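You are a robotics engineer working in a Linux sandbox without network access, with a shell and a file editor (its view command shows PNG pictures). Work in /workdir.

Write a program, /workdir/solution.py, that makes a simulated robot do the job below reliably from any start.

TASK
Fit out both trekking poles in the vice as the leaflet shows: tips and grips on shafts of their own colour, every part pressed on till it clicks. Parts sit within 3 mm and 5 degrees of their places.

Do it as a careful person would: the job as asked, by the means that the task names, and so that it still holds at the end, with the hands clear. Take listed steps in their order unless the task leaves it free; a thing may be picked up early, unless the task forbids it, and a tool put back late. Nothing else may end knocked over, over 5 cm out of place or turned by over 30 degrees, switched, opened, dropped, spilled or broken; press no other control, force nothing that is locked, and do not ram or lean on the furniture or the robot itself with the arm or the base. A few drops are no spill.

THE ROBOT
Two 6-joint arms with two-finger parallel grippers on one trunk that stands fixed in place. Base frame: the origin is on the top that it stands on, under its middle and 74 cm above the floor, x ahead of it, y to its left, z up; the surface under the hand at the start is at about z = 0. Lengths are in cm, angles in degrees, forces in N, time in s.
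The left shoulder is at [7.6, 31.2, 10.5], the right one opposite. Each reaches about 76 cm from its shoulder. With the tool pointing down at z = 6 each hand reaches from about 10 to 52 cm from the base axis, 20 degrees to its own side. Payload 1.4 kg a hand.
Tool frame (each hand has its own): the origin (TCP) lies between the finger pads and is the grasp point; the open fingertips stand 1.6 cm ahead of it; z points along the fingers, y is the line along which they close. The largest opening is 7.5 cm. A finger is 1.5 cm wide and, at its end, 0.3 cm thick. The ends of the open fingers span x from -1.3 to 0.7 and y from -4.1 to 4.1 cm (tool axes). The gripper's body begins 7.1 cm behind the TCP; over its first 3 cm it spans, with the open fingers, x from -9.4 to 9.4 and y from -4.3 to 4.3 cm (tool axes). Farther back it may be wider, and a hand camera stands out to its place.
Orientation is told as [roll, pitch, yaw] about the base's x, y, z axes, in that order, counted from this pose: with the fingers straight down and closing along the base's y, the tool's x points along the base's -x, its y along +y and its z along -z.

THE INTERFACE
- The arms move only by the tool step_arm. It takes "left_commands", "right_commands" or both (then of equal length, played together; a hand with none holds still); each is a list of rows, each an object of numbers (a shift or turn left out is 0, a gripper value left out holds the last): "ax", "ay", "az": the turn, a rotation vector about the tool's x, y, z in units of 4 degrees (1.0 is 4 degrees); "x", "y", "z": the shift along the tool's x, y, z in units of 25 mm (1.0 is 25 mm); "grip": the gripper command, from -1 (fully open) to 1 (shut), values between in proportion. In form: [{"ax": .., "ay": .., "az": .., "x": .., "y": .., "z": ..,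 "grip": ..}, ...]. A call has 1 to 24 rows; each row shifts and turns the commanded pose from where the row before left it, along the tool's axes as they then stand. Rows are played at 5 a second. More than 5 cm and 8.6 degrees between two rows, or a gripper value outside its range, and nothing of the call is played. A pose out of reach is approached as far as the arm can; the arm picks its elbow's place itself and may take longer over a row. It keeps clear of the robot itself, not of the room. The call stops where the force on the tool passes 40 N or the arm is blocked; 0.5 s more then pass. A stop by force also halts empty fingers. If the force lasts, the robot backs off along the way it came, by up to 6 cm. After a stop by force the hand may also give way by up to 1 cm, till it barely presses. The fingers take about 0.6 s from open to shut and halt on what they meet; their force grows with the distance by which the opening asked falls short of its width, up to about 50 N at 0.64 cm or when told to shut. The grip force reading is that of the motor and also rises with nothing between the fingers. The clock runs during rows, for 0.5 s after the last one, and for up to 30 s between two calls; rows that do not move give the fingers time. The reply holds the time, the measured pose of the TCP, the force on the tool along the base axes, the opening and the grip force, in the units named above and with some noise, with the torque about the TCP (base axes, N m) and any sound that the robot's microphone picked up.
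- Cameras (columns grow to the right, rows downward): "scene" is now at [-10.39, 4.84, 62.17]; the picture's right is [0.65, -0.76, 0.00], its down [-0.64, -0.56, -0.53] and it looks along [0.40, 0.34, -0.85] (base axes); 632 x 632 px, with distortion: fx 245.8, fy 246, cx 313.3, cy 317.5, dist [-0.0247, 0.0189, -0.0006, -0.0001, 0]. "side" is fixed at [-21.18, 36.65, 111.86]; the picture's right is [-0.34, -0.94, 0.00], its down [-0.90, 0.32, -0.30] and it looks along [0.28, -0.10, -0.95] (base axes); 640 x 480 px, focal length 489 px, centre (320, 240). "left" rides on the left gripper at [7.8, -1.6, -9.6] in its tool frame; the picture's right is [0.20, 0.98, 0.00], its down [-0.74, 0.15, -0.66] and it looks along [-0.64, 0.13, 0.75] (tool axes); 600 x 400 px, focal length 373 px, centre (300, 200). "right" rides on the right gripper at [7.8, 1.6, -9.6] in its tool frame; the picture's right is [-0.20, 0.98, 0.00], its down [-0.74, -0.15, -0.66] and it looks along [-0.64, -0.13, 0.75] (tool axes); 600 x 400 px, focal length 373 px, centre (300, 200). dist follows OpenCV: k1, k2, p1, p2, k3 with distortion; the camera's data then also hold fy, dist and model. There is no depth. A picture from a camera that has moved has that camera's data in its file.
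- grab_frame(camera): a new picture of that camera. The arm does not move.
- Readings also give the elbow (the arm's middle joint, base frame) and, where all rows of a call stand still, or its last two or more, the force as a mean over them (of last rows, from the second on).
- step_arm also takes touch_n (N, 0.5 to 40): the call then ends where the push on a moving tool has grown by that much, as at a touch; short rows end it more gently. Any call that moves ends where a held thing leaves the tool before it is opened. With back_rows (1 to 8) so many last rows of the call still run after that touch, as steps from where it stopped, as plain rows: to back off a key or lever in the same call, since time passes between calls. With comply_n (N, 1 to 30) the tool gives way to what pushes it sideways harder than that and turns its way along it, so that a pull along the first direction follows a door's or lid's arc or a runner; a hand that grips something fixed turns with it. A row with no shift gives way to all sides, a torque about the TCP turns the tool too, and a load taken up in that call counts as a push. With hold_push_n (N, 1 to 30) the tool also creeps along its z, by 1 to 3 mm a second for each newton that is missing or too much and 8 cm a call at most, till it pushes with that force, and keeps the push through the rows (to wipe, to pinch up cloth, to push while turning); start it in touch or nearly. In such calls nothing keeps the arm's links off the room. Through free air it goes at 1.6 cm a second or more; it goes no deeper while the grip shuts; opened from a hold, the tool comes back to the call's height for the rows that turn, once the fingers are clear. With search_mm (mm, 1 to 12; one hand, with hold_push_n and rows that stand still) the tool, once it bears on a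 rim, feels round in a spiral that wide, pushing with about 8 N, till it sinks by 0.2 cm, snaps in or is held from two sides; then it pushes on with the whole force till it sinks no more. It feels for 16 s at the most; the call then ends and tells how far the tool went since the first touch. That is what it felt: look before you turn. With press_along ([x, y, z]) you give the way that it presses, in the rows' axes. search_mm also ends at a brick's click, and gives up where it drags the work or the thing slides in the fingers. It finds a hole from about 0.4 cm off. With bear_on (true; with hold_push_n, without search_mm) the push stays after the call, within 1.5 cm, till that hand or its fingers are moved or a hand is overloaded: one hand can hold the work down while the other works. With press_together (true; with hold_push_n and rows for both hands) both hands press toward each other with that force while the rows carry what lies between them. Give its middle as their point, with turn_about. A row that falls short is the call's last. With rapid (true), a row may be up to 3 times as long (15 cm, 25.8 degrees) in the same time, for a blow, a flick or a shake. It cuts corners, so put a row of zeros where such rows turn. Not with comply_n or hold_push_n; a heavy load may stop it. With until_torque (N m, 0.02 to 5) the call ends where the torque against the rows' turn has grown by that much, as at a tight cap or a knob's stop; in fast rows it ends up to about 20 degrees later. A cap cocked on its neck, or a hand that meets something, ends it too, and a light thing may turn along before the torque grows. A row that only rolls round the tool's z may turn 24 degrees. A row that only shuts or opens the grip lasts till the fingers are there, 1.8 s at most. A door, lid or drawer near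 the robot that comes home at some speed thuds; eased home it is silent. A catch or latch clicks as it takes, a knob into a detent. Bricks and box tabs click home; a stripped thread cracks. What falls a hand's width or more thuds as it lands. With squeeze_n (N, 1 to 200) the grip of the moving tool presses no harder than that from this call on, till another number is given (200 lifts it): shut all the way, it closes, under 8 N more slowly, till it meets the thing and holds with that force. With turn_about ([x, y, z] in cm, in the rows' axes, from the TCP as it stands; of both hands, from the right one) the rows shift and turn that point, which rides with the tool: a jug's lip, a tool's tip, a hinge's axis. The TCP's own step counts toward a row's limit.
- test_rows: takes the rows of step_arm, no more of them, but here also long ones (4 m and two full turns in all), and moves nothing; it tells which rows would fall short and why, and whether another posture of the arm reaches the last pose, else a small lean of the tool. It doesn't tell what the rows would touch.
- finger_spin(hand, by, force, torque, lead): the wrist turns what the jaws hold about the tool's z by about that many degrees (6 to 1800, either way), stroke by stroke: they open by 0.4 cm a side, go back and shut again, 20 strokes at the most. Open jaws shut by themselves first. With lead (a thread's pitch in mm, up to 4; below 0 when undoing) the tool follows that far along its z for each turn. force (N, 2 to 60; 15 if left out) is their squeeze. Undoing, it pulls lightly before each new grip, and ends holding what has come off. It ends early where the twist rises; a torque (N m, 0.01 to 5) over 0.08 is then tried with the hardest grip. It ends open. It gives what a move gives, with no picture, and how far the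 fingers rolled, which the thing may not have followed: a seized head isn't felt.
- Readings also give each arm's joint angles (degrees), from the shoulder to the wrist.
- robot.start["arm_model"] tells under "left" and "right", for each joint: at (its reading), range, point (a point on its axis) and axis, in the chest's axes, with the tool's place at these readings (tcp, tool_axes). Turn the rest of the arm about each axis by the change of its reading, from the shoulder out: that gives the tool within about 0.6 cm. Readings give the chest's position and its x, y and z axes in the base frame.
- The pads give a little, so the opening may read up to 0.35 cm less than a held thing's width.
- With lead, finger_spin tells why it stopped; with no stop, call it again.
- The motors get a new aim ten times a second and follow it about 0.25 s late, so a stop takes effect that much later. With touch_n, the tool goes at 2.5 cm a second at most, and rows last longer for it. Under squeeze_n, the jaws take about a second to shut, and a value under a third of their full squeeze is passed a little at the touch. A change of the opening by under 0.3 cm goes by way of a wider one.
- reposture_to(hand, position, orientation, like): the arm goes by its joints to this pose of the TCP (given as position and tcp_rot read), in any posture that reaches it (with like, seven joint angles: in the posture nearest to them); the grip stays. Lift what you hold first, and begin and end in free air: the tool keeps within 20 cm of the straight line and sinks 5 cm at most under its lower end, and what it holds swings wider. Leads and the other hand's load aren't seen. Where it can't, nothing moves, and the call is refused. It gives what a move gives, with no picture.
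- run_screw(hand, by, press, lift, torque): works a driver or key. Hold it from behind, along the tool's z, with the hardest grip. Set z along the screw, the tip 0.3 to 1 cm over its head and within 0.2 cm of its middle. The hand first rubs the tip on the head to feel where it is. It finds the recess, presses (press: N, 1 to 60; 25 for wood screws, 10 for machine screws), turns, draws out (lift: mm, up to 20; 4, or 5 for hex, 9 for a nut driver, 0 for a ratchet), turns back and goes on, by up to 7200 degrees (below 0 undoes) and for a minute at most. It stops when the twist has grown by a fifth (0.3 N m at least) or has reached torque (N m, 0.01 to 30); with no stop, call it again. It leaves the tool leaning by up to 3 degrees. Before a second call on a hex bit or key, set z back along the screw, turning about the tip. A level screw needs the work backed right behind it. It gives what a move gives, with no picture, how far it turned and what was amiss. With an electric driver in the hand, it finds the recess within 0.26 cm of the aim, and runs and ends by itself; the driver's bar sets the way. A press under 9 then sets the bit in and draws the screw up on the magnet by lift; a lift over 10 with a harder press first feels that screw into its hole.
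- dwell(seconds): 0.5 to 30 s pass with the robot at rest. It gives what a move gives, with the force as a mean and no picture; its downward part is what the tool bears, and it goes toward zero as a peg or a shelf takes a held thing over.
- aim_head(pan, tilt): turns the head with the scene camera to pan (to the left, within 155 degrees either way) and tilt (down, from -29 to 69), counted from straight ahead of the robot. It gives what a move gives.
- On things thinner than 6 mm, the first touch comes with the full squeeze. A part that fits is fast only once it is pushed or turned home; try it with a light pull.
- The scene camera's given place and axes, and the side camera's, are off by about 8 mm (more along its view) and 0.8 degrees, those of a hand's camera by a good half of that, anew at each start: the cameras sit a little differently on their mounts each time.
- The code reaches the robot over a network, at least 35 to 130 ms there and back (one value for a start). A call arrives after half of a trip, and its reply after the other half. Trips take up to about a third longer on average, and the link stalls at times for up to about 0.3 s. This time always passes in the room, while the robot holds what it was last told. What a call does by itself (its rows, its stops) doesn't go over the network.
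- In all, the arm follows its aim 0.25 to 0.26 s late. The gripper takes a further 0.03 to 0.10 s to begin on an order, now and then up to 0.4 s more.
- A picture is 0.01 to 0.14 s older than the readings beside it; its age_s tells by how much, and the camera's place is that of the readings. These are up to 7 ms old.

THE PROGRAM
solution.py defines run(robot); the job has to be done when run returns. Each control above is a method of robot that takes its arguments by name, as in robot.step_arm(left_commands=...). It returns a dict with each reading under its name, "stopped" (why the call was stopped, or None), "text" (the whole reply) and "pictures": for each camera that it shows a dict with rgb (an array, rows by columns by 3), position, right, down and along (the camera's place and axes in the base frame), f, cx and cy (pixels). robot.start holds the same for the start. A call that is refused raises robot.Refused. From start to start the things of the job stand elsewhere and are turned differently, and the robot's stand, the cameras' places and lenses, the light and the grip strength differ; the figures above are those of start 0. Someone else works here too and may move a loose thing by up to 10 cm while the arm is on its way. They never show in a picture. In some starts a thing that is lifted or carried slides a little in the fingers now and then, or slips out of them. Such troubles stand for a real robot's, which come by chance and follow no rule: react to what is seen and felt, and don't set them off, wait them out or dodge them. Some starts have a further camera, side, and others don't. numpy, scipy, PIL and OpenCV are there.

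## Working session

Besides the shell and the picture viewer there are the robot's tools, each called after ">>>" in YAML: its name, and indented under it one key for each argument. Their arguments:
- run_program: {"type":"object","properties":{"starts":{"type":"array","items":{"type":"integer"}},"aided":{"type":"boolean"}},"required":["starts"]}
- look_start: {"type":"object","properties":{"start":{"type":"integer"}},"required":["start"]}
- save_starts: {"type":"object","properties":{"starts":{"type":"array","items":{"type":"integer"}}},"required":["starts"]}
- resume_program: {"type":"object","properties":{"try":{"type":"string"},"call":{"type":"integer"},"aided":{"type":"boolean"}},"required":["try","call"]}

Start 0 reads:
clock: 0.0
left_position: [23.82, 46.2, 12.69]
left_tcp_rot: [0.2, -0.1, 0.1]
left_force: [0.1, 1.6, 0.5]
left_ft_torque: [-0.01, 0.02, 0.01]
left_gripper_width: 7.51
left_finger_force: 0.1
left_joint angles: [-36.1, 0.4, 0.0, 103.7, 75.6, 90.1, -35.9]
left_elbow: [7.83, 31.12, 36.98]
right_position: [39.71, -29.85, 12.99]
right_tcp_rot: [0.2, 0.6, 0.6]
right_force: [-0.1, 0.1, -0.2]
right_ft_torque: [0.0, -0.01, 0.01]
right_gripper_width: 7.51
right_finger_force: 0.0
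right_joint angles: [0.2, 25.3, 0.0, 72.5, 82.8, 89.8, -0.4]
right_elbow: [19.44, -29.93, 34.45]
chest position: [0.01, -0.02, 10.49]
chest axes: [[1.0, 0.0, 0.0], [0.0, 1.0, 0.0], [0.0, 0.0, 1.0]]
head pan, tilt: [40.8, 58.3]
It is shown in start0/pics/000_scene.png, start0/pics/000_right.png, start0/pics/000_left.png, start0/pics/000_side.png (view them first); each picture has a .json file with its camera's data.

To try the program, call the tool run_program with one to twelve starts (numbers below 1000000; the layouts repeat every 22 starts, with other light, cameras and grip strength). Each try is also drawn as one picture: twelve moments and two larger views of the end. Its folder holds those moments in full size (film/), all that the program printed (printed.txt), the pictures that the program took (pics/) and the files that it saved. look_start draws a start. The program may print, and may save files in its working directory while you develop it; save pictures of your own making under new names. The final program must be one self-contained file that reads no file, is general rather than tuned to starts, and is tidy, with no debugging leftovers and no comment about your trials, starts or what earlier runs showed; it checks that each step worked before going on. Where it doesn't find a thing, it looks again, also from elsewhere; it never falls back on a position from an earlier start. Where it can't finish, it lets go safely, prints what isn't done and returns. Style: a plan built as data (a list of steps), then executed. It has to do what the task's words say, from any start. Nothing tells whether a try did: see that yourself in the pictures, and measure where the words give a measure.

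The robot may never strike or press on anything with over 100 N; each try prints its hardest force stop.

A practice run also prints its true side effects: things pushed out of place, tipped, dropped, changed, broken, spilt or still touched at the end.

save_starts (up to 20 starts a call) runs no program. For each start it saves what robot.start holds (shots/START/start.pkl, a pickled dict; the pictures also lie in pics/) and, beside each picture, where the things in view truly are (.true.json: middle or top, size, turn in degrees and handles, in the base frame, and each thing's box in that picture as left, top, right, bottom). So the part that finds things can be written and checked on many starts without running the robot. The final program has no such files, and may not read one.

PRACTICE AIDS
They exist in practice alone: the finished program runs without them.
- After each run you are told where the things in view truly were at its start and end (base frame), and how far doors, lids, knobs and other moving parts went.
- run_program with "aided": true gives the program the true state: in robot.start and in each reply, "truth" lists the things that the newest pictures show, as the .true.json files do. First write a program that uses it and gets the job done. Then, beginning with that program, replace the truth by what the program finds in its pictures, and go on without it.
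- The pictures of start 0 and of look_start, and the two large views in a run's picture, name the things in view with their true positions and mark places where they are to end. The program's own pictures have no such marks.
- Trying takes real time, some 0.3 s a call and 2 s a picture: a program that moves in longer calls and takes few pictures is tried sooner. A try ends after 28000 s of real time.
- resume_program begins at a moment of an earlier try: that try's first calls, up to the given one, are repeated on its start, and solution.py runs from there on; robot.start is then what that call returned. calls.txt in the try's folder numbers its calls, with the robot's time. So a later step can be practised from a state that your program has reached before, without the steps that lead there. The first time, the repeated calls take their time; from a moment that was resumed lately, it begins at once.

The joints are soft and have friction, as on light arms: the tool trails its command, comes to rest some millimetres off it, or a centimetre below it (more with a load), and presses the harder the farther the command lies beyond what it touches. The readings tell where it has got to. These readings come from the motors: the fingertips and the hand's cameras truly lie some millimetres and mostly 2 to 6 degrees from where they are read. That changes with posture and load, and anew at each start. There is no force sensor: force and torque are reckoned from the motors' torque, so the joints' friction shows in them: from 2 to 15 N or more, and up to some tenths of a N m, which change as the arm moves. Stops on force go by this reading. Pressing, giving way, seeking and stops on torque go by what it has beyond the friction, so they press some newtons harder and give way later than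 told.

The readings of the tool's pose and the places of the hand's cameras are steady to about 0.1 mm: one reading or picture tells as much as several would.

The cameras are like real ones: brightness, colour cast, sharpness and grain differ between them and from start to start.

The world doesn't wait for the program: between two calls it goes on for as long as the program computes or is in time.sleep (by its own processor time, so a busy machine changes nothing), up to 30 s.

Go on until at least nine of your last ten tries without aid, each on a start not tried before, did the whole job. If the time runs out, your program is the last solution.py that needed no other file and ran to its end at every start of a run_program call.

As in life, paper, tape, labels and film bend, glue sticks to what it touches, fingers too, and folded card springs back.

```bash
cd /workdir; ls -laR . | head -50; for f in start0/pics/*.json; do echo $f; cat $f; echo; done; nproc; free -g; python3 -V; pip list 2>/dev/null
```

```text
.:
total 16
drwxr-xr-x  4 agent agent 4096 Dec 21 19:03 .
drwxr-xr-x 22 root  root  4096 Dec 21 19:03 ..
drwxr-xr-x  2 agent agent 4096 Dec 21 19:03 pics
drwxr-xr-x  3 agent agent 4096 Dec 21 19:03 start0

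./pics:
total 8
drwxr-xr-x 2 agent agent 4096 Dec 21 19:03 .
drwxr-xr-x 4 agent agent 4096 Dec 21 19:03 ..

./start0:
total 12
drwxr-xr-x 3 agent agent 4096 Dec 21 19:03 .
drwxr-xr-x 4 agent agent 4096 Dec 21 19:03 ..
drwxr-xr-x 2 agent agent 4096 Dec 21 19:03 pics

./start0/pics:
total 1396
drwxr-xr-x 2 agent agent   4096 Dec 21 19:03 .
drwxr-xr-x 3 agent agent   4096 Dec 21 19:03 ..
-rw-r--r-- 1 agent agent    193 Jan  1  1970 000_left.json
-rw-r--r-- 1 agent agent 297982 Jan  1  1970 000_left.png
-rw-r--r-- 1 agent agent    194 Jan  1  1970 000_right.json
-rw-r--r-- 1 agent agent 249459 Jan  1  1970 000_right.png
-rw-r--r-- 1 agent agent    274 Jan  1  1970 000_scene.json
-rw-r--r-- 1 agent agent 460931 Jan  1  1970 000_scene.png
-rw-r--r-- 1 agent agent    197 Jan  1  1970 000_side.json
-rw-r--r-- 1 agent agent 390832 Jan  1  1970 000_side.png
start0/pics/000_left.json
{"position": [16.0, 44.54, 22.36], "right": [-0.2037, 0.979, 0.0034], "down": [0.7385, 0.1514, 0.6571], "along": [0.6427, 0.1364, -0.7539], "f": 373.3, "cx": 300.0, "cy": 200.0, "age_s": 0.029}
start0/pics/000_right.json
{"position": [32.02, -28.3, 22.86], "right": [0.194, 0.9811, 0.0021], "down": [0.748, -0.1492, 0.6468], "along": [0.6347, -0.1239, -0.7627], "f": 373.3, "cx": 300.0, "cy": 200.0, "age_s": 0.036}
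start0/pics/000_scene.json
{"position": [-10.39, 4.84, 62.17], "right": [0.6533, -0.7571, 0.0], "down": [-0.644, -0.5557, -0.5258], "along": [0.3981, 0.3435, -0.8506], "f": 245.8, "cx": 313.3, "cy": 317.5, "fy": 246.0, "dist": [-0.0247, 0.0189, -0.0006, -0.0001, 0], "model": "radial", "age_s": 0.047}
start0/pics/000_side.json
{"position": [-21.18, 36.65, 111.86], "right": [-0.3402, -0.9404, 0.0], "down": [-0.8975, 0.3247, -0.2985], "along": [0.2807, -0.1015, -0.9544], "f": 489.1, "cx": 320.0, "cy": 240.0, "age_s": 0.05}
2
               total        used        free      shared  buff/cache   available
Mem:               3           0           3           0           0           3
Swap:              0           0           0
Python 3.13.15
```

View /workdir/start0/pics/000_scene.png

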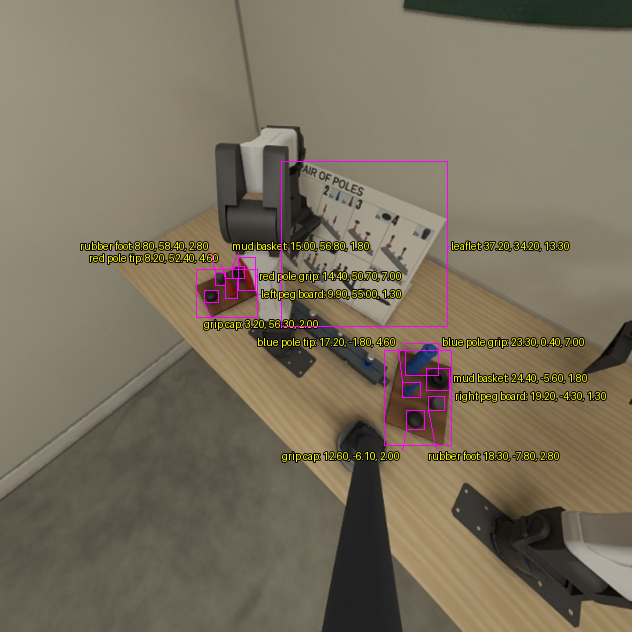

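View /workdir/start0/pics/000_right.png

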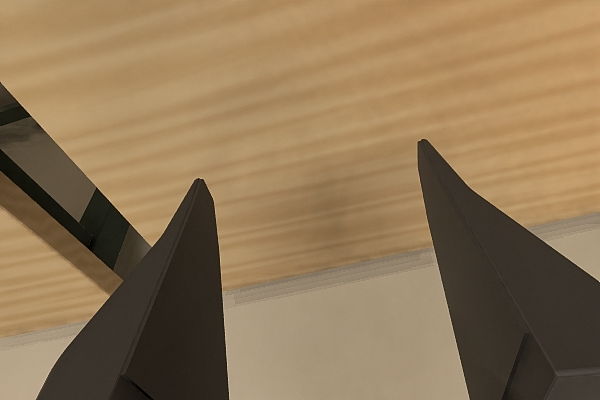

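View /workdir/start0/pics/000_left.png

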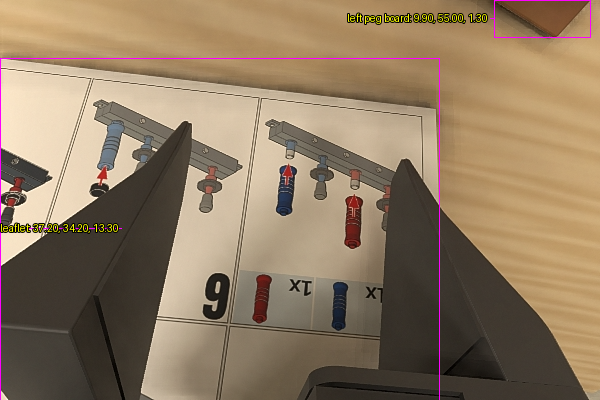

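View /workdir/start0/pics/000_side.png

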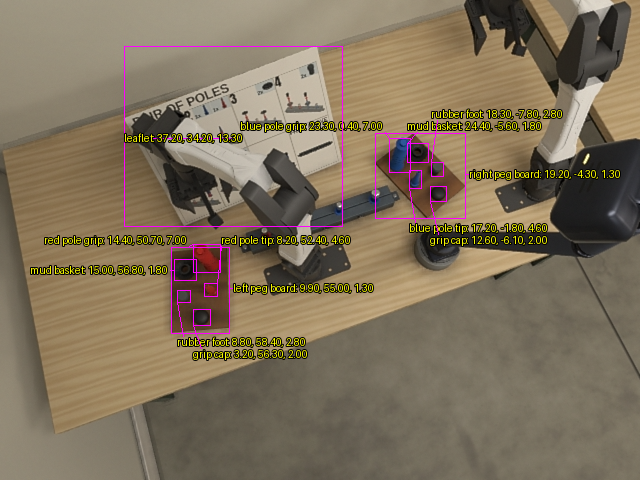

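>>> save_starts:
  starts: [0,1,2,3,4,5,6,7,8,9,10,11,12,13,14,15,16,17,18,19]

```text
shots/0: start.pkl, pics/000_scene.true.json, pics/000_right.true.json, pics/000_left.true.json, pics/000_side.true.json
shots/1: start.pkl, pics/000_scene.true.json, pics/000_right.true.json, pics/000_left.true.json, pics/000_side.true.json
shots/2: start.pkl, pics/000_scene.true.json, pics/000_right.true.json, pics/000_left.true.json, pics/000_side.true.json
shots/3: start.pkl, pics/000_scene.true.json, pics/000_right.true.json, pics/000_left.true.json, pics/000_side.true.json
shots/4: start.pkl, pics/000_scene.true.json, pics/000_right.true.json, pics/000_left.true.json, pics/000_side.true.json
shots/5: start.pkl, pics/000_scene.true.json, pics/000_right.true.json, pics/000_left.true.json, pics/000_side.true.json
shots/6: start.pkl, pics/000_scene.true.json, pics/000_right.true.json, pics/000_left.true.json, pics/000_side.true.json
shots/7: start.pkl, pics/000_scene.true.json, pics/000_right.true.json, pics/000_left.true.json, pics/000_side.true.json
shots/8: start.pkl, pics/000_scene.true.json, pics/000_right.true.json, pics/000_left.true.json, pics/000_side.true.json
shots/9: start.pkl, pics/000_scene.true.json, pics/000_right.true.json, pics/000_left.true.json, pics/000_side.true.json
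shots/10: start.pkl, pics/000_scene.true.json, pics/000_right.true.json, pics/000_left.true.json, pics/000_side.true.json
shots/11: start.pkl, pics/000_scene.true.json, pics/000_right.true.json, pics/000_left.true.json, pics/000_side.true.json
shots/12: start.pkl, pics/000_scene.true.json, pics/000_right.true.json, pics/000_left.true.json, pics/000_side.true.json
shots/13: start.pkl, pics/000_scene.true.json, pics/000_right.true.json, pics/000_left.true.json, pics/000_side.true.json
shots/14: start.pkl, pics/000_scene.true.json, pics/000_right.true.json, pics/000_left.true.json, pics/000_side.true.json
shots/15: start.pkl, pics/000_scene.true.json, pics/000_right.true.json, pics/000_left.true.json, pics/000_side.true.json
shots/16: start.pkl, pics/000_scene.true.json, pics/000_right.true.json, pics/000_left.true.json, pics/000_side.true.json
shots/17: start.pkl, pics/000_scene.true.json, pics/000_right.true.json, pics/000_left.true.json, pics/000_side.true.json
shots/18: start.pkl, pics/000_scene.true.json, pics/000_right.true.json, pics/000_left.true.json, pics/000_side.true.json
shots/19: start.pkl, pics/000_scene.true.json, pics/000_right.true.json, pics/000_left.true.json, pics/000_side.true.json
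```

>>> look_start:
  start: 1

```text
clock: 0.0
left_position: [39.88, 29.77, 12.26]
left_tcp_rot: [-0.2, -0.2, 0.1]
left_force: [-0.3, -0.1, -0.4]
left_ft_torque: [0.0, -0.01, 0.0]
left_gripper_width: 7.5
left_finger_force: 0.1
left_joint angles: [0.3, 24.7, 0.0, 74.9, 80.2, 89.8, 0.4]
left_elbow: [19.13, 30.04, 34.31]
right_position: [15.87, -53.91, 13.05]
right_tcp_rot: [-0.2, 0.2, -0.1]
right_force: [0.8, 0.8, 0.0]
right_ft_torque: [0.0, -0.01, 0.03]
right_gripper_width: 7.51
right_finger_force: 0.2
right_joint angles: [-59.0, 1.2, 0.0, 102.2, 76.5, 90.3, -58.8]
right_elbow: [7.39, -32.2, 36.89]
chest position: [0.0, 0.0, 10.51]
chest axes: [[1.0, 0.0, 0.0], [0.0, 1.0, 0.0], [0.0, 0.0, 1.0]]
head pan, tilt: [-17.5, 56.5]
pictures: runs/002_start1/pics/000_scene.png, runs/002_start1/pics/000_right.png, runs/002_start1/pics/000_left.png, runs/002_start1/pics/000_side.png
```

```bash
cd /workdir; ls -R shots/0 runs; cat shots/0/pics/000_scene.true.json; echo; cat shots/0/pics/000_side.true.json; echo; python3 -c "
import pickle
d=pickle.load(open('shots/0/start.pkl','rb'))
for k,v in d.items():
    if k=='pictures':
        for c,p in v.items(): print(c,{a:(b.shape if a=='rgb' else b) for a,b in p.items()})
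    else: print(k,repr(v))
"
```

```text
runs:
002_start1

runs/002_start1:
pics

runs/002_start1/pics:
000_left.json
000_left.png
000_right.json
000_right.png
000_scene.json
000_scene.png
000_side.json
000_side.png

shots/0:
pics
start.pkl

shots/0/pics:
000_left.json
000_left.png
000_left.true.json
000_right.json
000_right.png
000_right.true.json
000_scene.json
000_scene.png
000_scene.true.json
000_side.json
000_side.png
000_side.true.json
{"time_s": 0.0, "things": [{"name": "red pole tip", "centre": [8.2, 52.4, 4.6], "size": [2.3, 2.2, 7.2], "yaw": -105.0, "tilt": 0, "foot_top_z": [1.0, 8.2], "box": [225, 278, 237, 298]}, {"name": "mud basket", "centre": [15.0, 56.8, 1.8], "size": [5.1, 4.8, 1.6], "yaw": -105.0, "tilt": 0, "foot_top_z": [1.0, 2.6], "box": [232, 266, 244, 278]}, {"name": "rubber foot", "centre": [8.8, 58.4, 2.8], "size": [2.6, 2.6, 3.6], "yaw": -105.0, "tilt": 0, "foot_top_z": [1.0, 4.6], "box": [215, 272, 225, 285]}, {"name": "red pole grip", "centre": [14.4, 50.7, 7.0], "size": [3.7, 3.5, 11.9], "yaw": -105.0, "tilt": 0, "foot_top_z": [1.0, 12.9], "box": [238, 257, 255, 290]}, {"name": "grip cap", "centre": [3.2, 56.3, 2.0], "size": [3.6, 3.6, 2.0], "yaw": -105.0, "tilt": 0, "foot_top_z": [1.0, 3.0], "box": [204, 290, 218, 302]}, {"name": "blue pole tip", "centre": [17.2, -1.8, 4.6], "size": [2.3, 2.2, 7.2], "yaw": -70.0, "tilt": 0, "foot_top_z": [1.0, 8.2], "box": [402, 382, 420, 397]}, {"name": "mud basket", "centre": [24.4, -5.6, 1.8], "size": [5.1, 4.8, 1.6], "yaw": -70.0, "tilt": 0, "foot_top_z": [1.0, 2.6], "box": [426, 368, 449, 390]}, {"name": "rubber foot", "centre": [18.3, -7.8, 2.8], "size": [2.6, 2.6, 3.6], "yaw": -70.0, "tilt": 0, "foot_top_z": [1.0, 4.6], "box": [428, 396, 444, 410]}, {"name": "blue pole grip", "centre": [23.3, 0.4, 7.0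], "size": [3.7, 3.5, 11.9], "yaw": -70.0, "tilt": 0, "foot_top_z": [1.0, 12.9], "box": [405, 343, 438, 375]}, {"name": "grip cap", "centre": [12.6, -6.1, 2.0], "size": [3.6, 3.6, 2.0], "yaw": -70.0, "tilt": 0, "foot_top_z": [1.0, 3.0], "box": [406, 410, 424, 429]}, {"name": "leaflet", "centre": [37.2, 34.2, 13.3], "size": [42.0, 19.3, 26.5], "yaw": -86.0, "tilt": 0, "foot_top_z": [0.0, 26.5], "box": [281, 161, 447, 326]}, {"name": "left peg board", "centre": [9.9, 55.0, 1.3], "size": [13.0, 19.0, 2.6], "yaw": -105.0, "tilt": 0, "foot_top_z": [0.0, 2.6], "box": [196, 269, 257, 317]}, {"name": "right peg board", "centre": [19.2, -4.3, 1.3], "size": [13.0, 19.0, 2.6], "yaw": -70.0, "tilt": 0, "foot_top_z": [0.0, 2.6], "box": [384, 350, 451, 445]}]}
{"time_s": 0.0, "things": [{"name": "red pole tip", "centre": [8.2, 52.4, 4.6], "size": [2.3, 2.2, 7.2], "yaw": -105.0, "tilt": 0, "foot_top_z": [1.0, 8.2], "box": [204, 283, 217, 296]}, {"name": "mud basket", "centre": [15.0, 56.8, 1.8], "size": [5.1, 4.8, 1.6], "yaw": -105.0, "tilt": 0, "foot_top_z": [1.0, 2.6], "box": [174, 259, 196, 280]}, {"name": "rubber foot", "centre": [8.8, 58.4, 2.8], "size": [2.6, 2.6, 3.6], "yaw": -105.0, "tilt": 0, "foot_top_z": [1.0, 4.6], "box": [177, 290, 190, 302]}, {"name": "red pole grip", "centre": [14.4, 50.7, 7.0], "size": [3.7, 3.5, 11.9], "yaw": -105.0, "tilt": 0, "foot_top_z": [1.0, 12.9], "box": [193, 244, 220, 272]}, {"name": "grip cap", "centre": [3.2, 56.3, 2.0], "size": [3.6, 3.6, 2.0], "yaw": -105.0, "tilt": 0, "foot_top_z": [1.0, 3.0], "box": [193, 309, 210, 325]}, {"name": "blue pole tip", "centre": [17.2, -1.8, 4.6], "size": [2.3, 2.2, 7.2], "yaw": -70.0, "tilt": 0, "foot_top_z": [1.0, 8.2], "box": [409, 170, 421, 188]}, {"name": "mud basket", "centre": [24.4, -5.6, 1.8], "size":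 [5.1, 4.8, 1.6], "yaw": -70.0, "tilt": 0, "foot_top_z": [1.0, 2.6], "box": [407, 143, 428, 162]}, {"name": "rubber foot", "centre": [18.3, -7.8, 2.8], "size": [2.6, 2.6, 3.6], "yaw": -70.0, "tilt": 0, "foot_top_z": [1.0, 4.6], "box": [431, 162, 443, 176]}, {"name": "blue pole grip", "centre": [23.3, 0.4, 7.0], "size": [3.7, 3.5, 11.9], "yaw": -70.0, "tilt": 0, "foot_top_z": [1.0, 12.9], "box": [389, 138, 410, 172]}, {"name": "grip cap", "centre": [12.6, -6.1, 2.0], "size": [3.6, 3.6, 2.0], "yaw": -70.0, "tilt": 0, "foot_top_z": [1.0, 3.0], "box": [430, 186, 446, 201]}, {"name": "leaflet", "centre": [37.2, 34.2, 13.3], "size": [42.0, 19.3, 26.5], "yaw": -86.0, "tilt": 0, "foot_top_z": [0.0, 26.5], "box": [124, 46, 342, 226]}, {"name": "left peg board", "centre": [9.9, 55.0, 1.3], "size": [13.0, 19.0, 2.6], "yaw": -105.0, "tilt": 0, "foot_top_z": [0.0, 2.6], "box": [171, 247, 229, 333]}, {"name": "right peg board", "centre": [19.2, -4.3, 1.3], "size": [13.0, 19.0, 2.6], "yaw": -70.0, "tilt": 0, "foot_top_z": [0.0, 2.6], "box": [375, 133, 465, 218]}]}
stopped None
text 'clock: 0.0\nleft_position: [23.82, 46.2, 12.69]\nleft_tcp_rot: [0.2, -0.1, 0.1]\nleft_force: [0.1, 1.6, 0.5]\nleft_ft_torque: [-0.01, 0.02, 0.01]\nleft_gripper_width: 7.51\nleft_finger_force: 0.1\nleft_joint angles: [-36.1, 0.4, 0.0, 103.7, 75.6, 90.1, -35.9]\nleft_elbow: [7.83, 31.12, 36.98]\nright_position: [39.71, -29.85, 12.99]\nright_tcp_rot: [0.2, 0.6, 0.6]\nright_force: [-0.1, 0.1, -0.2]\nright_ft_torque: [0.0, -0.01, 0.01]\nright_gripper_width: 7.51\nright_finger_force: 0.0\nright_joint angles: [0.2, 25.3, 0.0, 72.5, 82.8, 89.8, -0.4]\nright_elbow: [19.44, -29.93, 34.45]\nchest position: [0.01, -0.02, 10.49]\nchest axes: [[1.0, 0.0, 0.0], [0.0, 1.0, 0.0], [0.0, 0.0, 1.0]]\nhead pan, tilt: [40.8, 58.3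]'
clock 0.0
left_position [23.82, 46.2, 12.69]
left_tcp_rot [0.2, -0.1, 0.1]
left_force [0.1, 1.6, 0.5]
left_ft_torque [-0.01, 0.02, 0.01]
left_gripper_width 7.51
left_finger_force 0.1
left_joint angles [-36.1, 0.4, 0.0, 103.7, 75.6, 90.1, -35.9]
left_elbow [7.83, 31.12, 36.98]
right_position [39.71, -29.85, 12.99]
right_tcp_rot [0.2, 0.6, 0.6]
right_force [-0.1, 0.1, -0.2]
right_ft_torque [0.0, -0.01, 0.01]
right_gripper_width 7.51
right_finger_force 0.0
right_joint angles [0.2, 25.3, 0.0, 72.5, 82.8, 89.8, -0.4]
right_elbow [19.44, -29.93, 34.45]
chest position [0.01, -0.02, 10.49]
chest axes [[1.0, 0.0, 0.0], [0.0, 1.0, 0.0], [0.0, 0.0, 1.0]]
head pan, tilt [40.8, 58.3]
scene {'position': array([-10.39,   4.84,  62.17]), 'right': array([ 0.6533, -0.7571,  0.    ]), 'down': array([-0.644 , -0.5557, -0.5258]), 'along': array([ 0.3981,  0.3435, -0.8506]), 'f': 245.8, 'cx': 313.3, 'cy': 317.5, 'fy': 246.0, 'dist': array([-0.0247,  0.0189, -0.0006, -0.0001,  0.    ]), 'model': 'radial', 'age_s': 0.047, 'rgb': (632, 632, 3)}
right {'position': array([ 32.02, -28.3 ,  22.86]), 'right': array([0.194 , 0.9811, 0.0021]), 'down': array([ 0.748 , -0.1492,  0.6468]), 'along': array([ 0.6347, -0.1239, -0.7627]), 'f': 373.3, 'cx': 300.0, 'cy': 200.0, 'age_s': 0.036, 'rgb': (400, 600, 3)}
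left {'position': array([16.  , 44.54, 22.36]), 'right': array([-0.2037,  0.979 ,  0.0034]), 'down': array([0.7385, 0.1514, 0.6571]), 'along': array([ 0.6427,  0.1364, -0.7539]), 'f': 373.3, 'cx': 300.0, 'cy': 200.0, 'age_s': 0.029, 'rgb': (400, 600, 3)}
side {'position': array([-21.18,  36.65, 111.86]), 'right': array([-0.3402, -0.9404,  0.    ]), 'down': array([-0.8975,  0.3247, -0.2985]), 'along': array([ 0.2807, -0.1015, -0.9544]), 'f': 489.1, 'cx': 320.0, 'cy': 240.0, 'age_s': 0.05, 'rgb': (480, 640, 3)}
arm_model {'left': {'at': [-36.05, 0.45, 0.0, 103.74, 75.64, 90.1, -35.91], 'range': [[-148.0, 173.0], [-88.0, 118.0], [0.0, 0.0], [2.0, 175.0], [-88.0, 88.0], [2.0, 178.0], [-118.0, 118.0]], 'point': [[6.0, 30.0, -4.09], [7.62, 31.18, 0.0], [7.62, 31.18, 0.0], [7.78, 31.3, 26.4], [28.18, 46.14, 26.22], [31.39, 48.48, 18.83], [28.2, 46.17, 15.29]], 'axis': [[0.0, 0.0, -1.0], [-0.5886, 0.8085, 0.0], [0.0, 0.0, 0.0], [-0.5886, 0.8085, 0.0], [-0.5886, 0.8085, 0.0], [0.8085, 0.5886, 0.003], [-0.0014, -0.0031, 1.0]], 'slides': [False, False, False, False, False, False, False], 'tcp': [23.82, 46.2, 2.18], 'tool_axes': [[-1.0, -0.0025, -0.0014], [-0.0025, 1.0, 0.0031], [0.0014, 0.0031, -1.0]]}, 'right': {'at': [0.2, 25.31, 0.0, 72.55, 82.76, 89.77, -0.43], 'range': [[-148.0, 173.0], [-88.0, 118.0], [0.0, 0.0], [2.0, 175.0], [-88.0, 88.0], [2.0, 178.0], [-118.0, 118.0]], 'point': [[6.0, -30.0, -4.09], [8.0, -29.99, 0.0], [8.0, -29.99, 0.0], [19.29, -29.95, 23.87], [44.38, -29.86, 26.46], [48.25, -29.85, 19.02], [44.26, -29.85, 15.53]], 'axis': [[0.0, 0.0, 1.0], [-0.0035, 1.0, 0.0], [0.0, 0.0, 0.0], [-0.0035, 1.0, 0.0], [-0.0035, 1.0, 0.0], [-0.9999, -0.0035, 0.0107], [-0.0107, 0.004, -0.9999]], 'slides': [False, False, False, False, False, False, False], 'tcp': [39.72, -29.85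, 2.48], 'tool_axes': [[-0.9999, -0.011, 0.0107], [-0.0109, 0.9999, 0.0041], [-0.0107, 0.004, -0.9999]]}}
```

View /workdir/runs/002_start1/pics/000_scene.png

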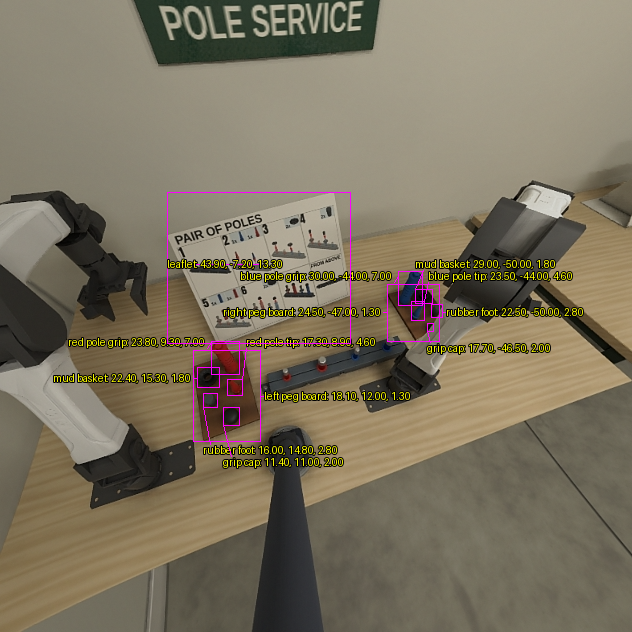

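View /workdir/runs/002_start1/pics/000_side.png

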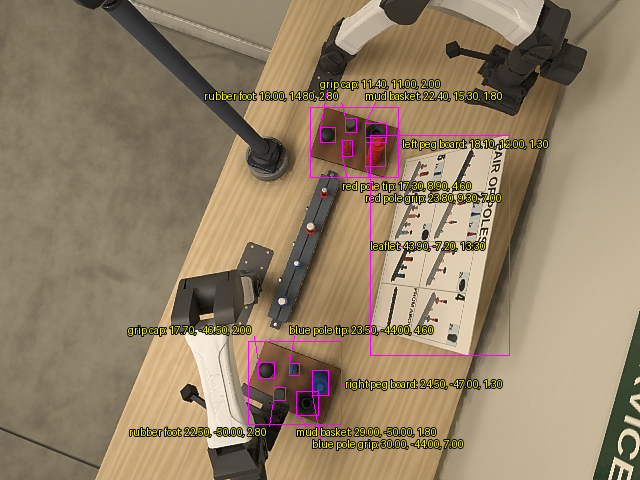

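>>> save_starts:
  starts: [20,21,22,23,24,25,26,27,28,29,30,31,32,33,34,35,36,37,38,39]

```text
shots/20: start.pkl, pics/000_scene.true.json, pics/000_right.true.json, pics/000_left.true.json, pics/000_side.true.json
shots/21: start.pkl, pics/000_scene.true.json, pics/000_right.true.json, pics/000_left.true.json, pics/000_side.true.json
shots/22: start.pkl, pics/000_scene.true.json, pics/000_right.true.json, pics/000_left.true.json, pics/000_side.true.json
shots/23: start.pkl, pics/000_scene.true.json, pics/000_right.true.json, pics/000_left.true.json, pics/000_side.true.json
shots/24: start.pkl, pics/000_scene.true.json, pics/000_right.true.json, pics/000_left.true.json, pics/000_side.true.json
shots/25: start.pkl, pics/000_scene.true.json, pics/000_right.true.json, pics/000_left.true.json, pics/000_side.true.json
shots/26: start.pkl, pics/000_scene.true.json, pics/000_right.true.json, pics/000_left.true.json, pics/000_side.true.json
shots/27: start.pkl, pics/000_scene.true.json, pics/000_right.true.json, pics/000_left.true.json, pics/000_side.true.json
shots/28: start.pkl, pics/000_scene.true.json, pics/000_right.true.json, pics/000_left.true.json, pics/000_side.true.json
shots/29: start.pkl, pics/000_scene.true.json, pics/000_right.true.json, pics/000_left.true.json, pics/000_side.true.json
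shots/30: start.pkl, pics/000_scene.true.json, pics/000_right.true.json, pics/000_left.true.json, pics/000_side.true.json
shots/31: start.pkl, pics/000_scene.true.json, pics/000_right.true.json, pics/000_left.true.json, pics/000_side.true.json
shots/32: start.pkl, pics/000_scene.true.json, pics/000_right.true.json, pics/000_left.true.json, pics/000_side.true.json
shots/33: start.pkl, pics/000_scene.true.json, pics/000_right.true.json, pics/000_left.true.json, pics/000_side.true.json
shots/34: start.pkl, pics/000_scene.true.json, pics/000_right.true.json, pics/000_left.true.json, pics/000_side.true.json
shots/35: start.pkl, pics/000_scene.true.json, pics/000_right.true.json, pics/000_left.true.json, pics/000_side.true.json
shots/36: start.pkl, pics/000_scene.true.json, pics/000_right.true.json, pics/000_left.true.json, pics/000_side.true.json
shots/37: start.pkl, pics/000_scene.true.json, pics/000_right.true.json, pics/000_left.true.json, pics/000_side.true.json
shots/38: start.pkl, pics/000_scene.true.json, pics/000_right.true.json, pics/000_left.true.json, pics/000_side.true.json
shots/39: start.pkl, pics/000_scene.true.json, pics/000_right.true.json, pics/000_left.true.json, pics/000_side.true.json
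```

```bash
cd /workdir; mkdir -p dev; cat > dev/tab.py <<'E'
import json,pickle,glob,sys
import numpy as np
for s in range(0,24):
    try: d=pickle.load(open(f'shots/{s}/start.pkl','rb'))
    except: continue
    th={}
    for f in glob.glob(f'shots/{s}/pics/*.true.json'):
        for t in json.load(open(f))['things']:
            th[(t['name'],tuple(t['centre']))]=t
    print(s,list(d['pictures']),'L',d['left_position'],'R',d['right_position'],'head',d['head pan, tilt'], d['pictures']['scene']['position'], d['pictures']['scene']['rgb'].shape, d['pictures']['scene']['f'])
    for (n,c),t in th.items():
        if 'board' in n or 'leaf' in n or 'grip' in n.split()[-1] or n not in ('mud basket','rubber foot','grip cap','red pole tip','blue pole tip'): print('     ',n,c,t['yaw'],t['size'])
E
python3 dev/tab.py
python3 - <<'E'
from PIL import Image
for k in range(2):
    W=Image.new('RGB',(4*480,3*480))
    for i in range(12):
        s=k*12+i
        try: im=Image.open(f'/workdir/shots/{s}/pics/000_scene.png')
        except: continue
        W.paste(im.resize((480,480)),((i%4)*480,(i//4)*480))
    W.save(f'/workdir/dev/m{k}.png')
E
```

```text
0 ['scene', 'right', 'left', 'side'] L [23.82, 46.2, 12.69] R [39.71, -29.85, 12.99] head [40.8, 58.3] [-10.39   4.84  62.17] (632, 632, 3) 245.8
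      red pole grip (14.4, 50.7, 7.0) -105.0 [3.7, 3.5, 11.9]
      blue pole grip (23.3, 0.4, 7.0) -70.0 [3.7, 3.5, 11.9]
      leaflet (37.2, 34.2, 13.3) -86.0 [42.0, 19.3, 26.5]
      left peg board (9.9, 55.0, 1.3) -105.0 [13.0, 19.0, 2.6]
      right peg board (19.2, -4.3, 1.3) -70.0 [13.0, 19.0, 2.6]
1 ['scene', 'right', 'left', 'side'] L [39.88, 29.77, 12.26] R [15.87, -53.91, 13.05] head [-17.5, 56.5] [-8.72 -2.3  62.4 ] (632, 632, 3) 254.3
      red pole grip (23.8, 9.3, 7.0) -86.0 [3.7, 3.5, 11.9]
      blue pole grip (30.0, -44.0, 7.0) -90.0 [3.7, 3.5, 11.9]
      right peg board (24.5, -47.0, 1.3) -90.0 [13.0, 19.0, 2.6]
      left peg board (18.1, 12.0, 1.3) -86.0 [13.0, 19.0, 2.6]
      leaflet (43.9, -7.2, 13.3) -83.0 [42.0, 19.3, 26.5]
2 ['scene', 'right', 'left', 'side'] L [30.69, 29.81, 13.27] R [39.86, -29.81, 13.08] head [29.8, 65.4] [-10.4    3.22  61.31] (632, 632, 3) 288.6
      red pole grip (13.9, 51.0, 7.0) -67.0 [3.7, 3.5, 11.9]
      blue pole grip (26.8, -4.6, 7.0) -91.0 [3.7, 3.5, 11.9]
      leaflet (42.8, 31.8, 13.3) -97.0 [42.0, 19.3, 26.5]
      right peg board (21.3, -7.5, 1.3) -91.0 [13.0, 19.0, 2.6]
      left peg board (7.7, 51.6, 1.3) -67.0 [13.0, 19.0, 2.6]
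3 ['scene', 'right', 'left', 'side'] L [39.72, 29.76, 13.15] R [30.0, -24.25, 13.06] head [-24.3, 68.8] [-10.56  -2.46  60.94] (632, 632, 3) 266.9
      red pole grip (24.8, 13.8, 7.0) -83.0 [3.7, 3.5, 11.9]
      blue pole grip (17.3, -45.2, 7.0) -89.0 [3.7, 3.5, 11.9]
      leaflet (39.8, -29.0, 13.3) -107.0 [42.0, 19.3, 26.5]
      left peg board (19.0, 16.2, 1.3) -83.0 [13.0, 19.0, 2.6]
      right peg board (11.9, -48.3, 1.3) -89.0 [13.0, 19.0, 2.6]
4 ['scene', 'right', 'left', 'side'] L [30.7, 29.81, 13.22] R [39.75, -29.82, 13.14] head [28.4, 65.6] [-10.35   3.06  61.28] (632, 632, 3) 327.4
      red pole grip (14.0, 47.1, 7.0) -94.0 [3.7, 3.5, 11.9]
      blue pole grip (28.7, -7.4, 7.0) -84.0 [3.7, 3.5, 11.9]
      leaflet (39.8, 23.0, 13.3) -91.0 [42.0, 19.3, 26.5]
      right peg board (23.5, -11.0, 1.3) -84.0 [13.0, 19.0, 2.6]
      left peg board (8.7, 50.4, 1.3) -94.0 [13.0, 19.0, 2.6]
5 ['scene', 'right', 'left', 'side'] L [39.86, 29.77, 12.48] R [30.83, -29.8, 13.04] head [-30.4, 57.9] [-9.57 -3.77 62.21] (632, 632, 3) 302.3
      red pole grip (26.5, 2.3, 7.0) -123.0 [3.7, 3.5, 11.9]
      blue pole grip (18.8, -48.2, 7.0) -84.0 [3.7, 3.5, 11.9]
      leaflet (41.6, -29.6, 13.3) -74.0 [42.0, 19.3, 26.5]
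      left peg board (23.4, 7.8, 1.3) -123.0 [13.0, 19.0, 2.6]
      right peg board (13.7, -51.8, 1.3) -84.0 [13.0, 19.0, 2.6]
6 ['scene', 'right', 'left', 'side'] L [39.78, 29.77, 13.15] R [6.88, -57.07, 12.68] head [-21.4, 56.0] [-8.84 -2.8  62.47] (632, 632, 3) 277.0
      red pole grip (32.0, 13.0, 7.0) -72.0 [3.7, 3.5, 11.9]
      blue pole grip (21.5, -43.2, 7.0) -76.0 [3.7, 3.5, 11.9]
      right peg board (16.9, -47.5, 1.3) -76.0 [13.0, 19.0, 2.6]
      left peg board (25.8, 14.2, 1.3) -72.0 [13.0, 19.0, 2.6]
7 ['scene', 'right', 'left', 'side'] L [39.78, 29.76, 13.03] R [30.15, -24.26, 13.03] head [-22.5, 63.0] [-9.73 -2.6  61.58] (632, 632, 3) 240.6
      red pole grip (30.7, 6.4, 7.0) -107.0 [3.7, 3.5, 11.9]
      blue pole grip (17.5, -49.0, 7.0) -110.0 [3.7, 3.5, 11.9]
      leaflet (40.1, -29.3, 13.3) -99.0 [42.0, 19.3, 26.5]
      left peg board (26.2, 10.9, 1.3) -107.0 [13.0, 19.0, 2.6]
      right peg board (11.3, -50.0, 1.3) -110.0 [13.0, 19.0, 2.6]
8 ['scene', 'right', 'left', 'side'] L [30.77, 29.8, 11.9] R [39.93, -29.85, 13.08] head [28.0, 57.5] [-9.36  3.52 62.27] (632, 632, 3) 275.0
      red pole grip (13.8, 50.1, 7.0) -76.0 [3.7, 3.5, 11.9]
      blue pole grip (25.4, -7.7, 7.0) -84.0 [3.7, 3.5, 11.9]
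      leaflet (45.8, 24.8, 13.3) -100.0 [42.0, 19.3, 26.5]
      right peg board (20.3, -11.3, 1.3) -84.0 [13.0, 19.0, 2.6]
      left peg board (7.8, 51.6, 1.3) -76.0 [13.0, 19.0, 2.6]
9 ['scene', 'right', 'left', 'side'] L [29.3, 37.61, 13.71] R [39.74, -29.78, 13.07] head [28.6, 52.4] [-8.88  3.89 62.97] (632, 632, 3) 292.4
      red pole grip (17.5, 56.0, 7.0) -72.0 [3.7, 3.5, 11.9]
      blue pole grip (29.7, -9.3, 7.0) -125.0 [3.7, 3.5, 11.9]
      leaflet (38.4, 29.1, 13.3) -99.0 [42.0, 19.3, 26.5]
      right peg board (23.5, -8.6, 1.3) -125.0 [13.0, 19.0, 2.6]
      left peg board (11.3, 57.2, 1.3) -72.0 [13.0, 19.0, 2.6]
10 ['scene', 'right', 'left', 'side'] L [23.68, 46.11, 13.13] R [39.82, -29.81, 13.09] head [31.5, 68.8] [-10.91   3.12  60.94] (632, 632, 3) 268.7
      red pole grip (10.7, 48.3, 7.0) -62.0 [3.7, 3.5, 11.9]
      blue pole grip (22.7, -4.8, 7.0) -68.0 [3.7, 3.5, 11.9]
      leaflet (37.2, 33.8, 13.3) -83.0 [42.0, 19.3, 26.5]
      left peg board (4.5, 48.4, 1.3) -62.0 [13.0, 19.0, 2.6]
      right peg board (18.7, -9.6, 1.3) -68.0 [13.0, 19.0, 2.6]
11 ['scene', 'right', 'left', 'side'] L [30.66, 29.81, 13.14] R [39.78, -29.79, 13.08] head [31.5, 60.4] [-9.92  3.73 61.9 ] (632, 632, 3) 273.8
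      red pole grip (12.4, 54.0, 7.0) -61.0 [3.7, 3.5, 11.9]
      blue pole grip (22.8, -5.7, 7.0) -93.0 [3.7, 3.5, 11.9]
      leaflet (43.6, 13.2, 13.3) -89.0 [42.0, 19.3, 26.5]
      right peg board (17.2, -8.4, 1.3) -93.0 [13.0, 19.0, 2.6]
      left peg board (6.1, 53.9, 1.3) -61.0 [13.0, 19.0, 2.6]
12 ['scene', 'right', 'left', 'side'] L [30.84, 29.75, 13.09] R [39.9, -29.77, 13.07] head [29.8, 61.6] [-9.94  3.47 61.75] (632, 632, 3) 319.4
      red pole grip (14.8, 55.0, 7.0) -71.0 [3.7, 3.5, 11.9]
      blue pole grip (21.8, -7.9, 7.0) -89.0 [3.7, 3.5, 11.9]
      leaflet (40.8, 21.5, 13.3) -105.0 [42.0, 19.3, 26.5]
      right peg board (16.3, -11.0, 1.3) -89.0 [13.0, 19.0, 2.6]
      left peg board (8.6, 56.1, 1.3) -71.0 [13.0, 19.0, 2.6]
13 ['scene', 'right', 'left', 'side'] L [30.75, 29.78, 13.01] R [39.96, -29.79, 13.04] head [26.8, 57.0] [-9.24  3.41 62.34] (632, 632, 3) 256.9
      red pole grip (14.9, 51.3, 7.0) -72.0 [3.7, 3.5, 11.9]
      blue pole grip (25.2, -6.8, 7.0) -98.0 [3.7, 3.5, 11.9]
      leaflet (43.6, 35.7, 13.3) -105.0 [42.0, 19.3, 26.5]
      right peg board (19.3, -8.9, 1.3) -98.0 [13.0, 19.0, 2.6]
      left peg board (8.8, 52.5, 1.3) -72.0 [13.0, 19.0, 2.6]
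14 ['scene', 'right', 'left', 'side'] L [39.95, 29.8, 12.02] R [30.64, -29.98, 13.06] head [-34.1, 65.0] [-10.6   -3.65  61.35] (632, 632, 3) 247.2
      red pole grip (23.8, 2.1, 7.0) -72.0 [3.7, 3.5, 11.9]
      blue pole grip (9.9, -54.9, 7.0) -94.0 [3.7, 3.5, 11.9]
      leaflet (42.3, -37.6, 13.3) -106.0 [42.0, 19.3, 26.5]
      left peg board (17.6, 3.2, 1.3) -72.0 [13.0, 19.0, 2.6]
      right peg board (4.2, -57.5, 1.3) -94.0 [13.0, 19.0, 2.6]
15 ['scene', 'right', 'left', 'side'] L [39.98, 29.75, 11.23] R [29.29, -37.63, 13.05] head [-27.1, 64.7] [-10.16  -2.99  61.39] (632, 632, 3) 245.8
      red pole grip (28.1, 13.0, 7.0) -98.0 [3.7, 3.5, 11.9]
      blue pole grip (9.5, -45.5, 7.0) -81.0 [3.7, 3.5, 11.9]
      leaflet (39.0, -28.0, 13.3) -81.0 [42.0, 19.3, 26.5]
      left peg board (23.1, 16.7, 1.3) -98.0 [13.0, 19.0, 2.6]
      right peg board (4.5, -49.3, 1.3) -81.0 [13.0, 19.0, 2.6]
16 ['scene', 'right', 'left', 'side'] L [39.74, 29.82, 13.16] R [30.67, -29.77, 13.06] head [-31.6, 67.1] [-10.71  -3.25  61.12] (632, 632, 3) 325.8
      red pole grip (20.0, 8.4, 7.0) -87.0 [3.7, 3.5, 11.9]
      blue pole grip (10.8, -47.5, 7.0) -106.0 [3.7, 3.5, 11.9]
      leaflet (40.1, -8.1, 13.3) -87.0 [42.0, 19.3, 26.5]
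      left peg board (14.3, 11.1, 1.3) -87.0 [13.0, 19.0, 2.6]
      right peg board (4.7, -48.8, 1.3) -106.0 [13.0, 19.0, 2.6]
17 ['scene', 'right', 'left', 'side'] L [39.79, 29.76, 13.47] R [30.67, -29.79, 13.11] head [-27.7, 57.0] [-9.31 -3.52 62.33] (632, 632, 3) 256.1
      red pole grip (20.7, 9.7, 7.0) -100.0 [3.7, 3.5, 11.9]
      blue pole grip (16.2, -47.9, 7.0) -94.0 [3.7, 3.5, 11.9]
      leaflet (39.5, -21.1, 13.3) -83.0 [42.0, 19.3, 26.5]
      right peg board (10.5, -50.5, 1.3) -94.0 [13.0, 19.0, 2.6]
      left peg board (15.8, 13.6, 1.3) -100.0 [13.0, 19.0, 2.6]
18 ['scene', 'right', 'left', 'side'] L [39.87, 29.77, 13.09] R [29.31, -37.64, 13.07] head [-23.8, 68.8] [-10.53  -2.41  60.94] (632, 632, 3) 245.8
      red pole grip (18.0, 9.4, 7.0) -100.0 [3.7, 3.5, 11.9]
      blue pole grip (16.7, -46.0, 7.0) -80.0 [3.7, 3.5, 11.9]
      right peg board (11.8, -49.9, 1.3) -80.0 [13.0, 19.0, 2.6]
      leaflet (41.8, -7.6, 13.3) -99.0 [42.0, 19.3, 26.5]
      left peg board (13.1, 13.3, 1.3) -100.0 [13.0, 19.0, 2.6]
19 ['scene', 'right', 'left', 'side'] L [30.7, 29.77, 13.14] R [39.76, -29.77, 13.1] head [27.8, 58.3] [-9.45  3.45 62.17] (632, 632, 3) 239.2
      red pole grip (11.1, 50.1, 7.0) -76.0 [3.7, 3.5, 11.9]
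      blue pole grip (28.1, -5.7, 7.0) -93.0 [3.7, 3.5, 11.9]
      leaflet (44.5, 31.9, 13.3) -107.0 [42.0, 19.3, 26.5]
      right peg board (22.5, -8.5, 1.3) -93.0 [13.0, 19.0, 2.6]
      left peg board (5.1, 51.7, 1.3) -76.0 [13.0, 19.0, 2.6]
20 ['scene', 'right', 'left', 'side'] L [39.73, 29.78, 13.15] R [29.27, -37.61, 13.08] head [-37.6, 65.7] [-10.72  -4.06  60.72] (632, 632, 3) 290.5
      red pole grip (28.2, 1.6, 7.0) -105.0 [3.7, 3.5, 11.9]
      blue pole grip (8.9, -53.4, 7.0) -87.0 [3.7, 3.5, 11.9]
      leaflet (39.9, -33.2, 13.3) -82.0 [42.0, 19.3, 26.5]
      left peg board (23.6, 5.9, 1.3) -105.0 [13.0, 19.0, 2.6]
      right peg board (3.6, -56.7, 1.3) -87.0 [13.0, 19.0, 2.6]
21 ['scene', 'right', 'left', 'side'] L [39.95, 29.75, 11.81] R [29.3, -37.58, 13.05] head [-26.9, 67.0] [-10.44  -2.82  61.12] (632, 632, 3) 330.9
      red pole grip (32.6, 9.9, 7.0) -76.0 [3.7, 3.5, 11.9]
      blue pole grip (12.1, -44.3, 7.0) -84.0 [3.7, 3.5, 11.9]
      leaflet (38.7, -24.4, 13.3) -81.0 [42.0, 19.3, 26.5]
      left peg board (26.6, 11.5, 1.3) -76.0 [13.0, 19.0, 2.6]
      right peg board (6.9, -47.9, 1.3) -84.0 [13.0, 19.0, 2.6]
22 ['scene', 'right', 'left', 'side'] L [23.83, 46.19, 12.68] R [39.71, -29.86, 12.97] head [37.0, 66.3] [-10.94   3.81  61.21] (632, 632, 3) 237.7
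      red pole grip (14.4, 50.7, 7.0) -105.0 [3.7, 3.5, 11.9]
      blue pole grip (23.3, 0.4, 7.0) -70.0 [3.7, 3.5, 11.9]
      leaflet (37.2, 34.2, 13.3) -86.0 [42.0, 19.3, 26.5]
      left peg board (9.9, 55.0, 1.3) -105.0 [13.0, 19.0, 2.6]
      right peg board (19.2, -4.3, 1.3) -70.0 [13.0, 19.0, 2.6]
23 ['scene', 'right', 'left', 'side'] L [39.91, 29.79, 12.29] R [15.84, -53.84, 13.16] head [-24.6, 60.4] [-9.51 -2.97 61.89] (632, 632, 3) 276.9
      red pole grip (23.8, 9.3, 7.0) -86.0 [3.7, 3.5, 11.9]
      blue pole grip (30.0, -44.0, 7.0) -90.0 [3.7, 3.5, 11.9]
      right peg board (24.5, -47.0, 1.3) -90.0 [13.0, 19.0, 2.6]
      left peg board (18.1, 12.0, 1.3) -86.0 [13.0, 19.0, 2.6]
      leaflet (43.9, -7.2, 13.3) -83.0 [42.0, 19.3, 26.5]
```

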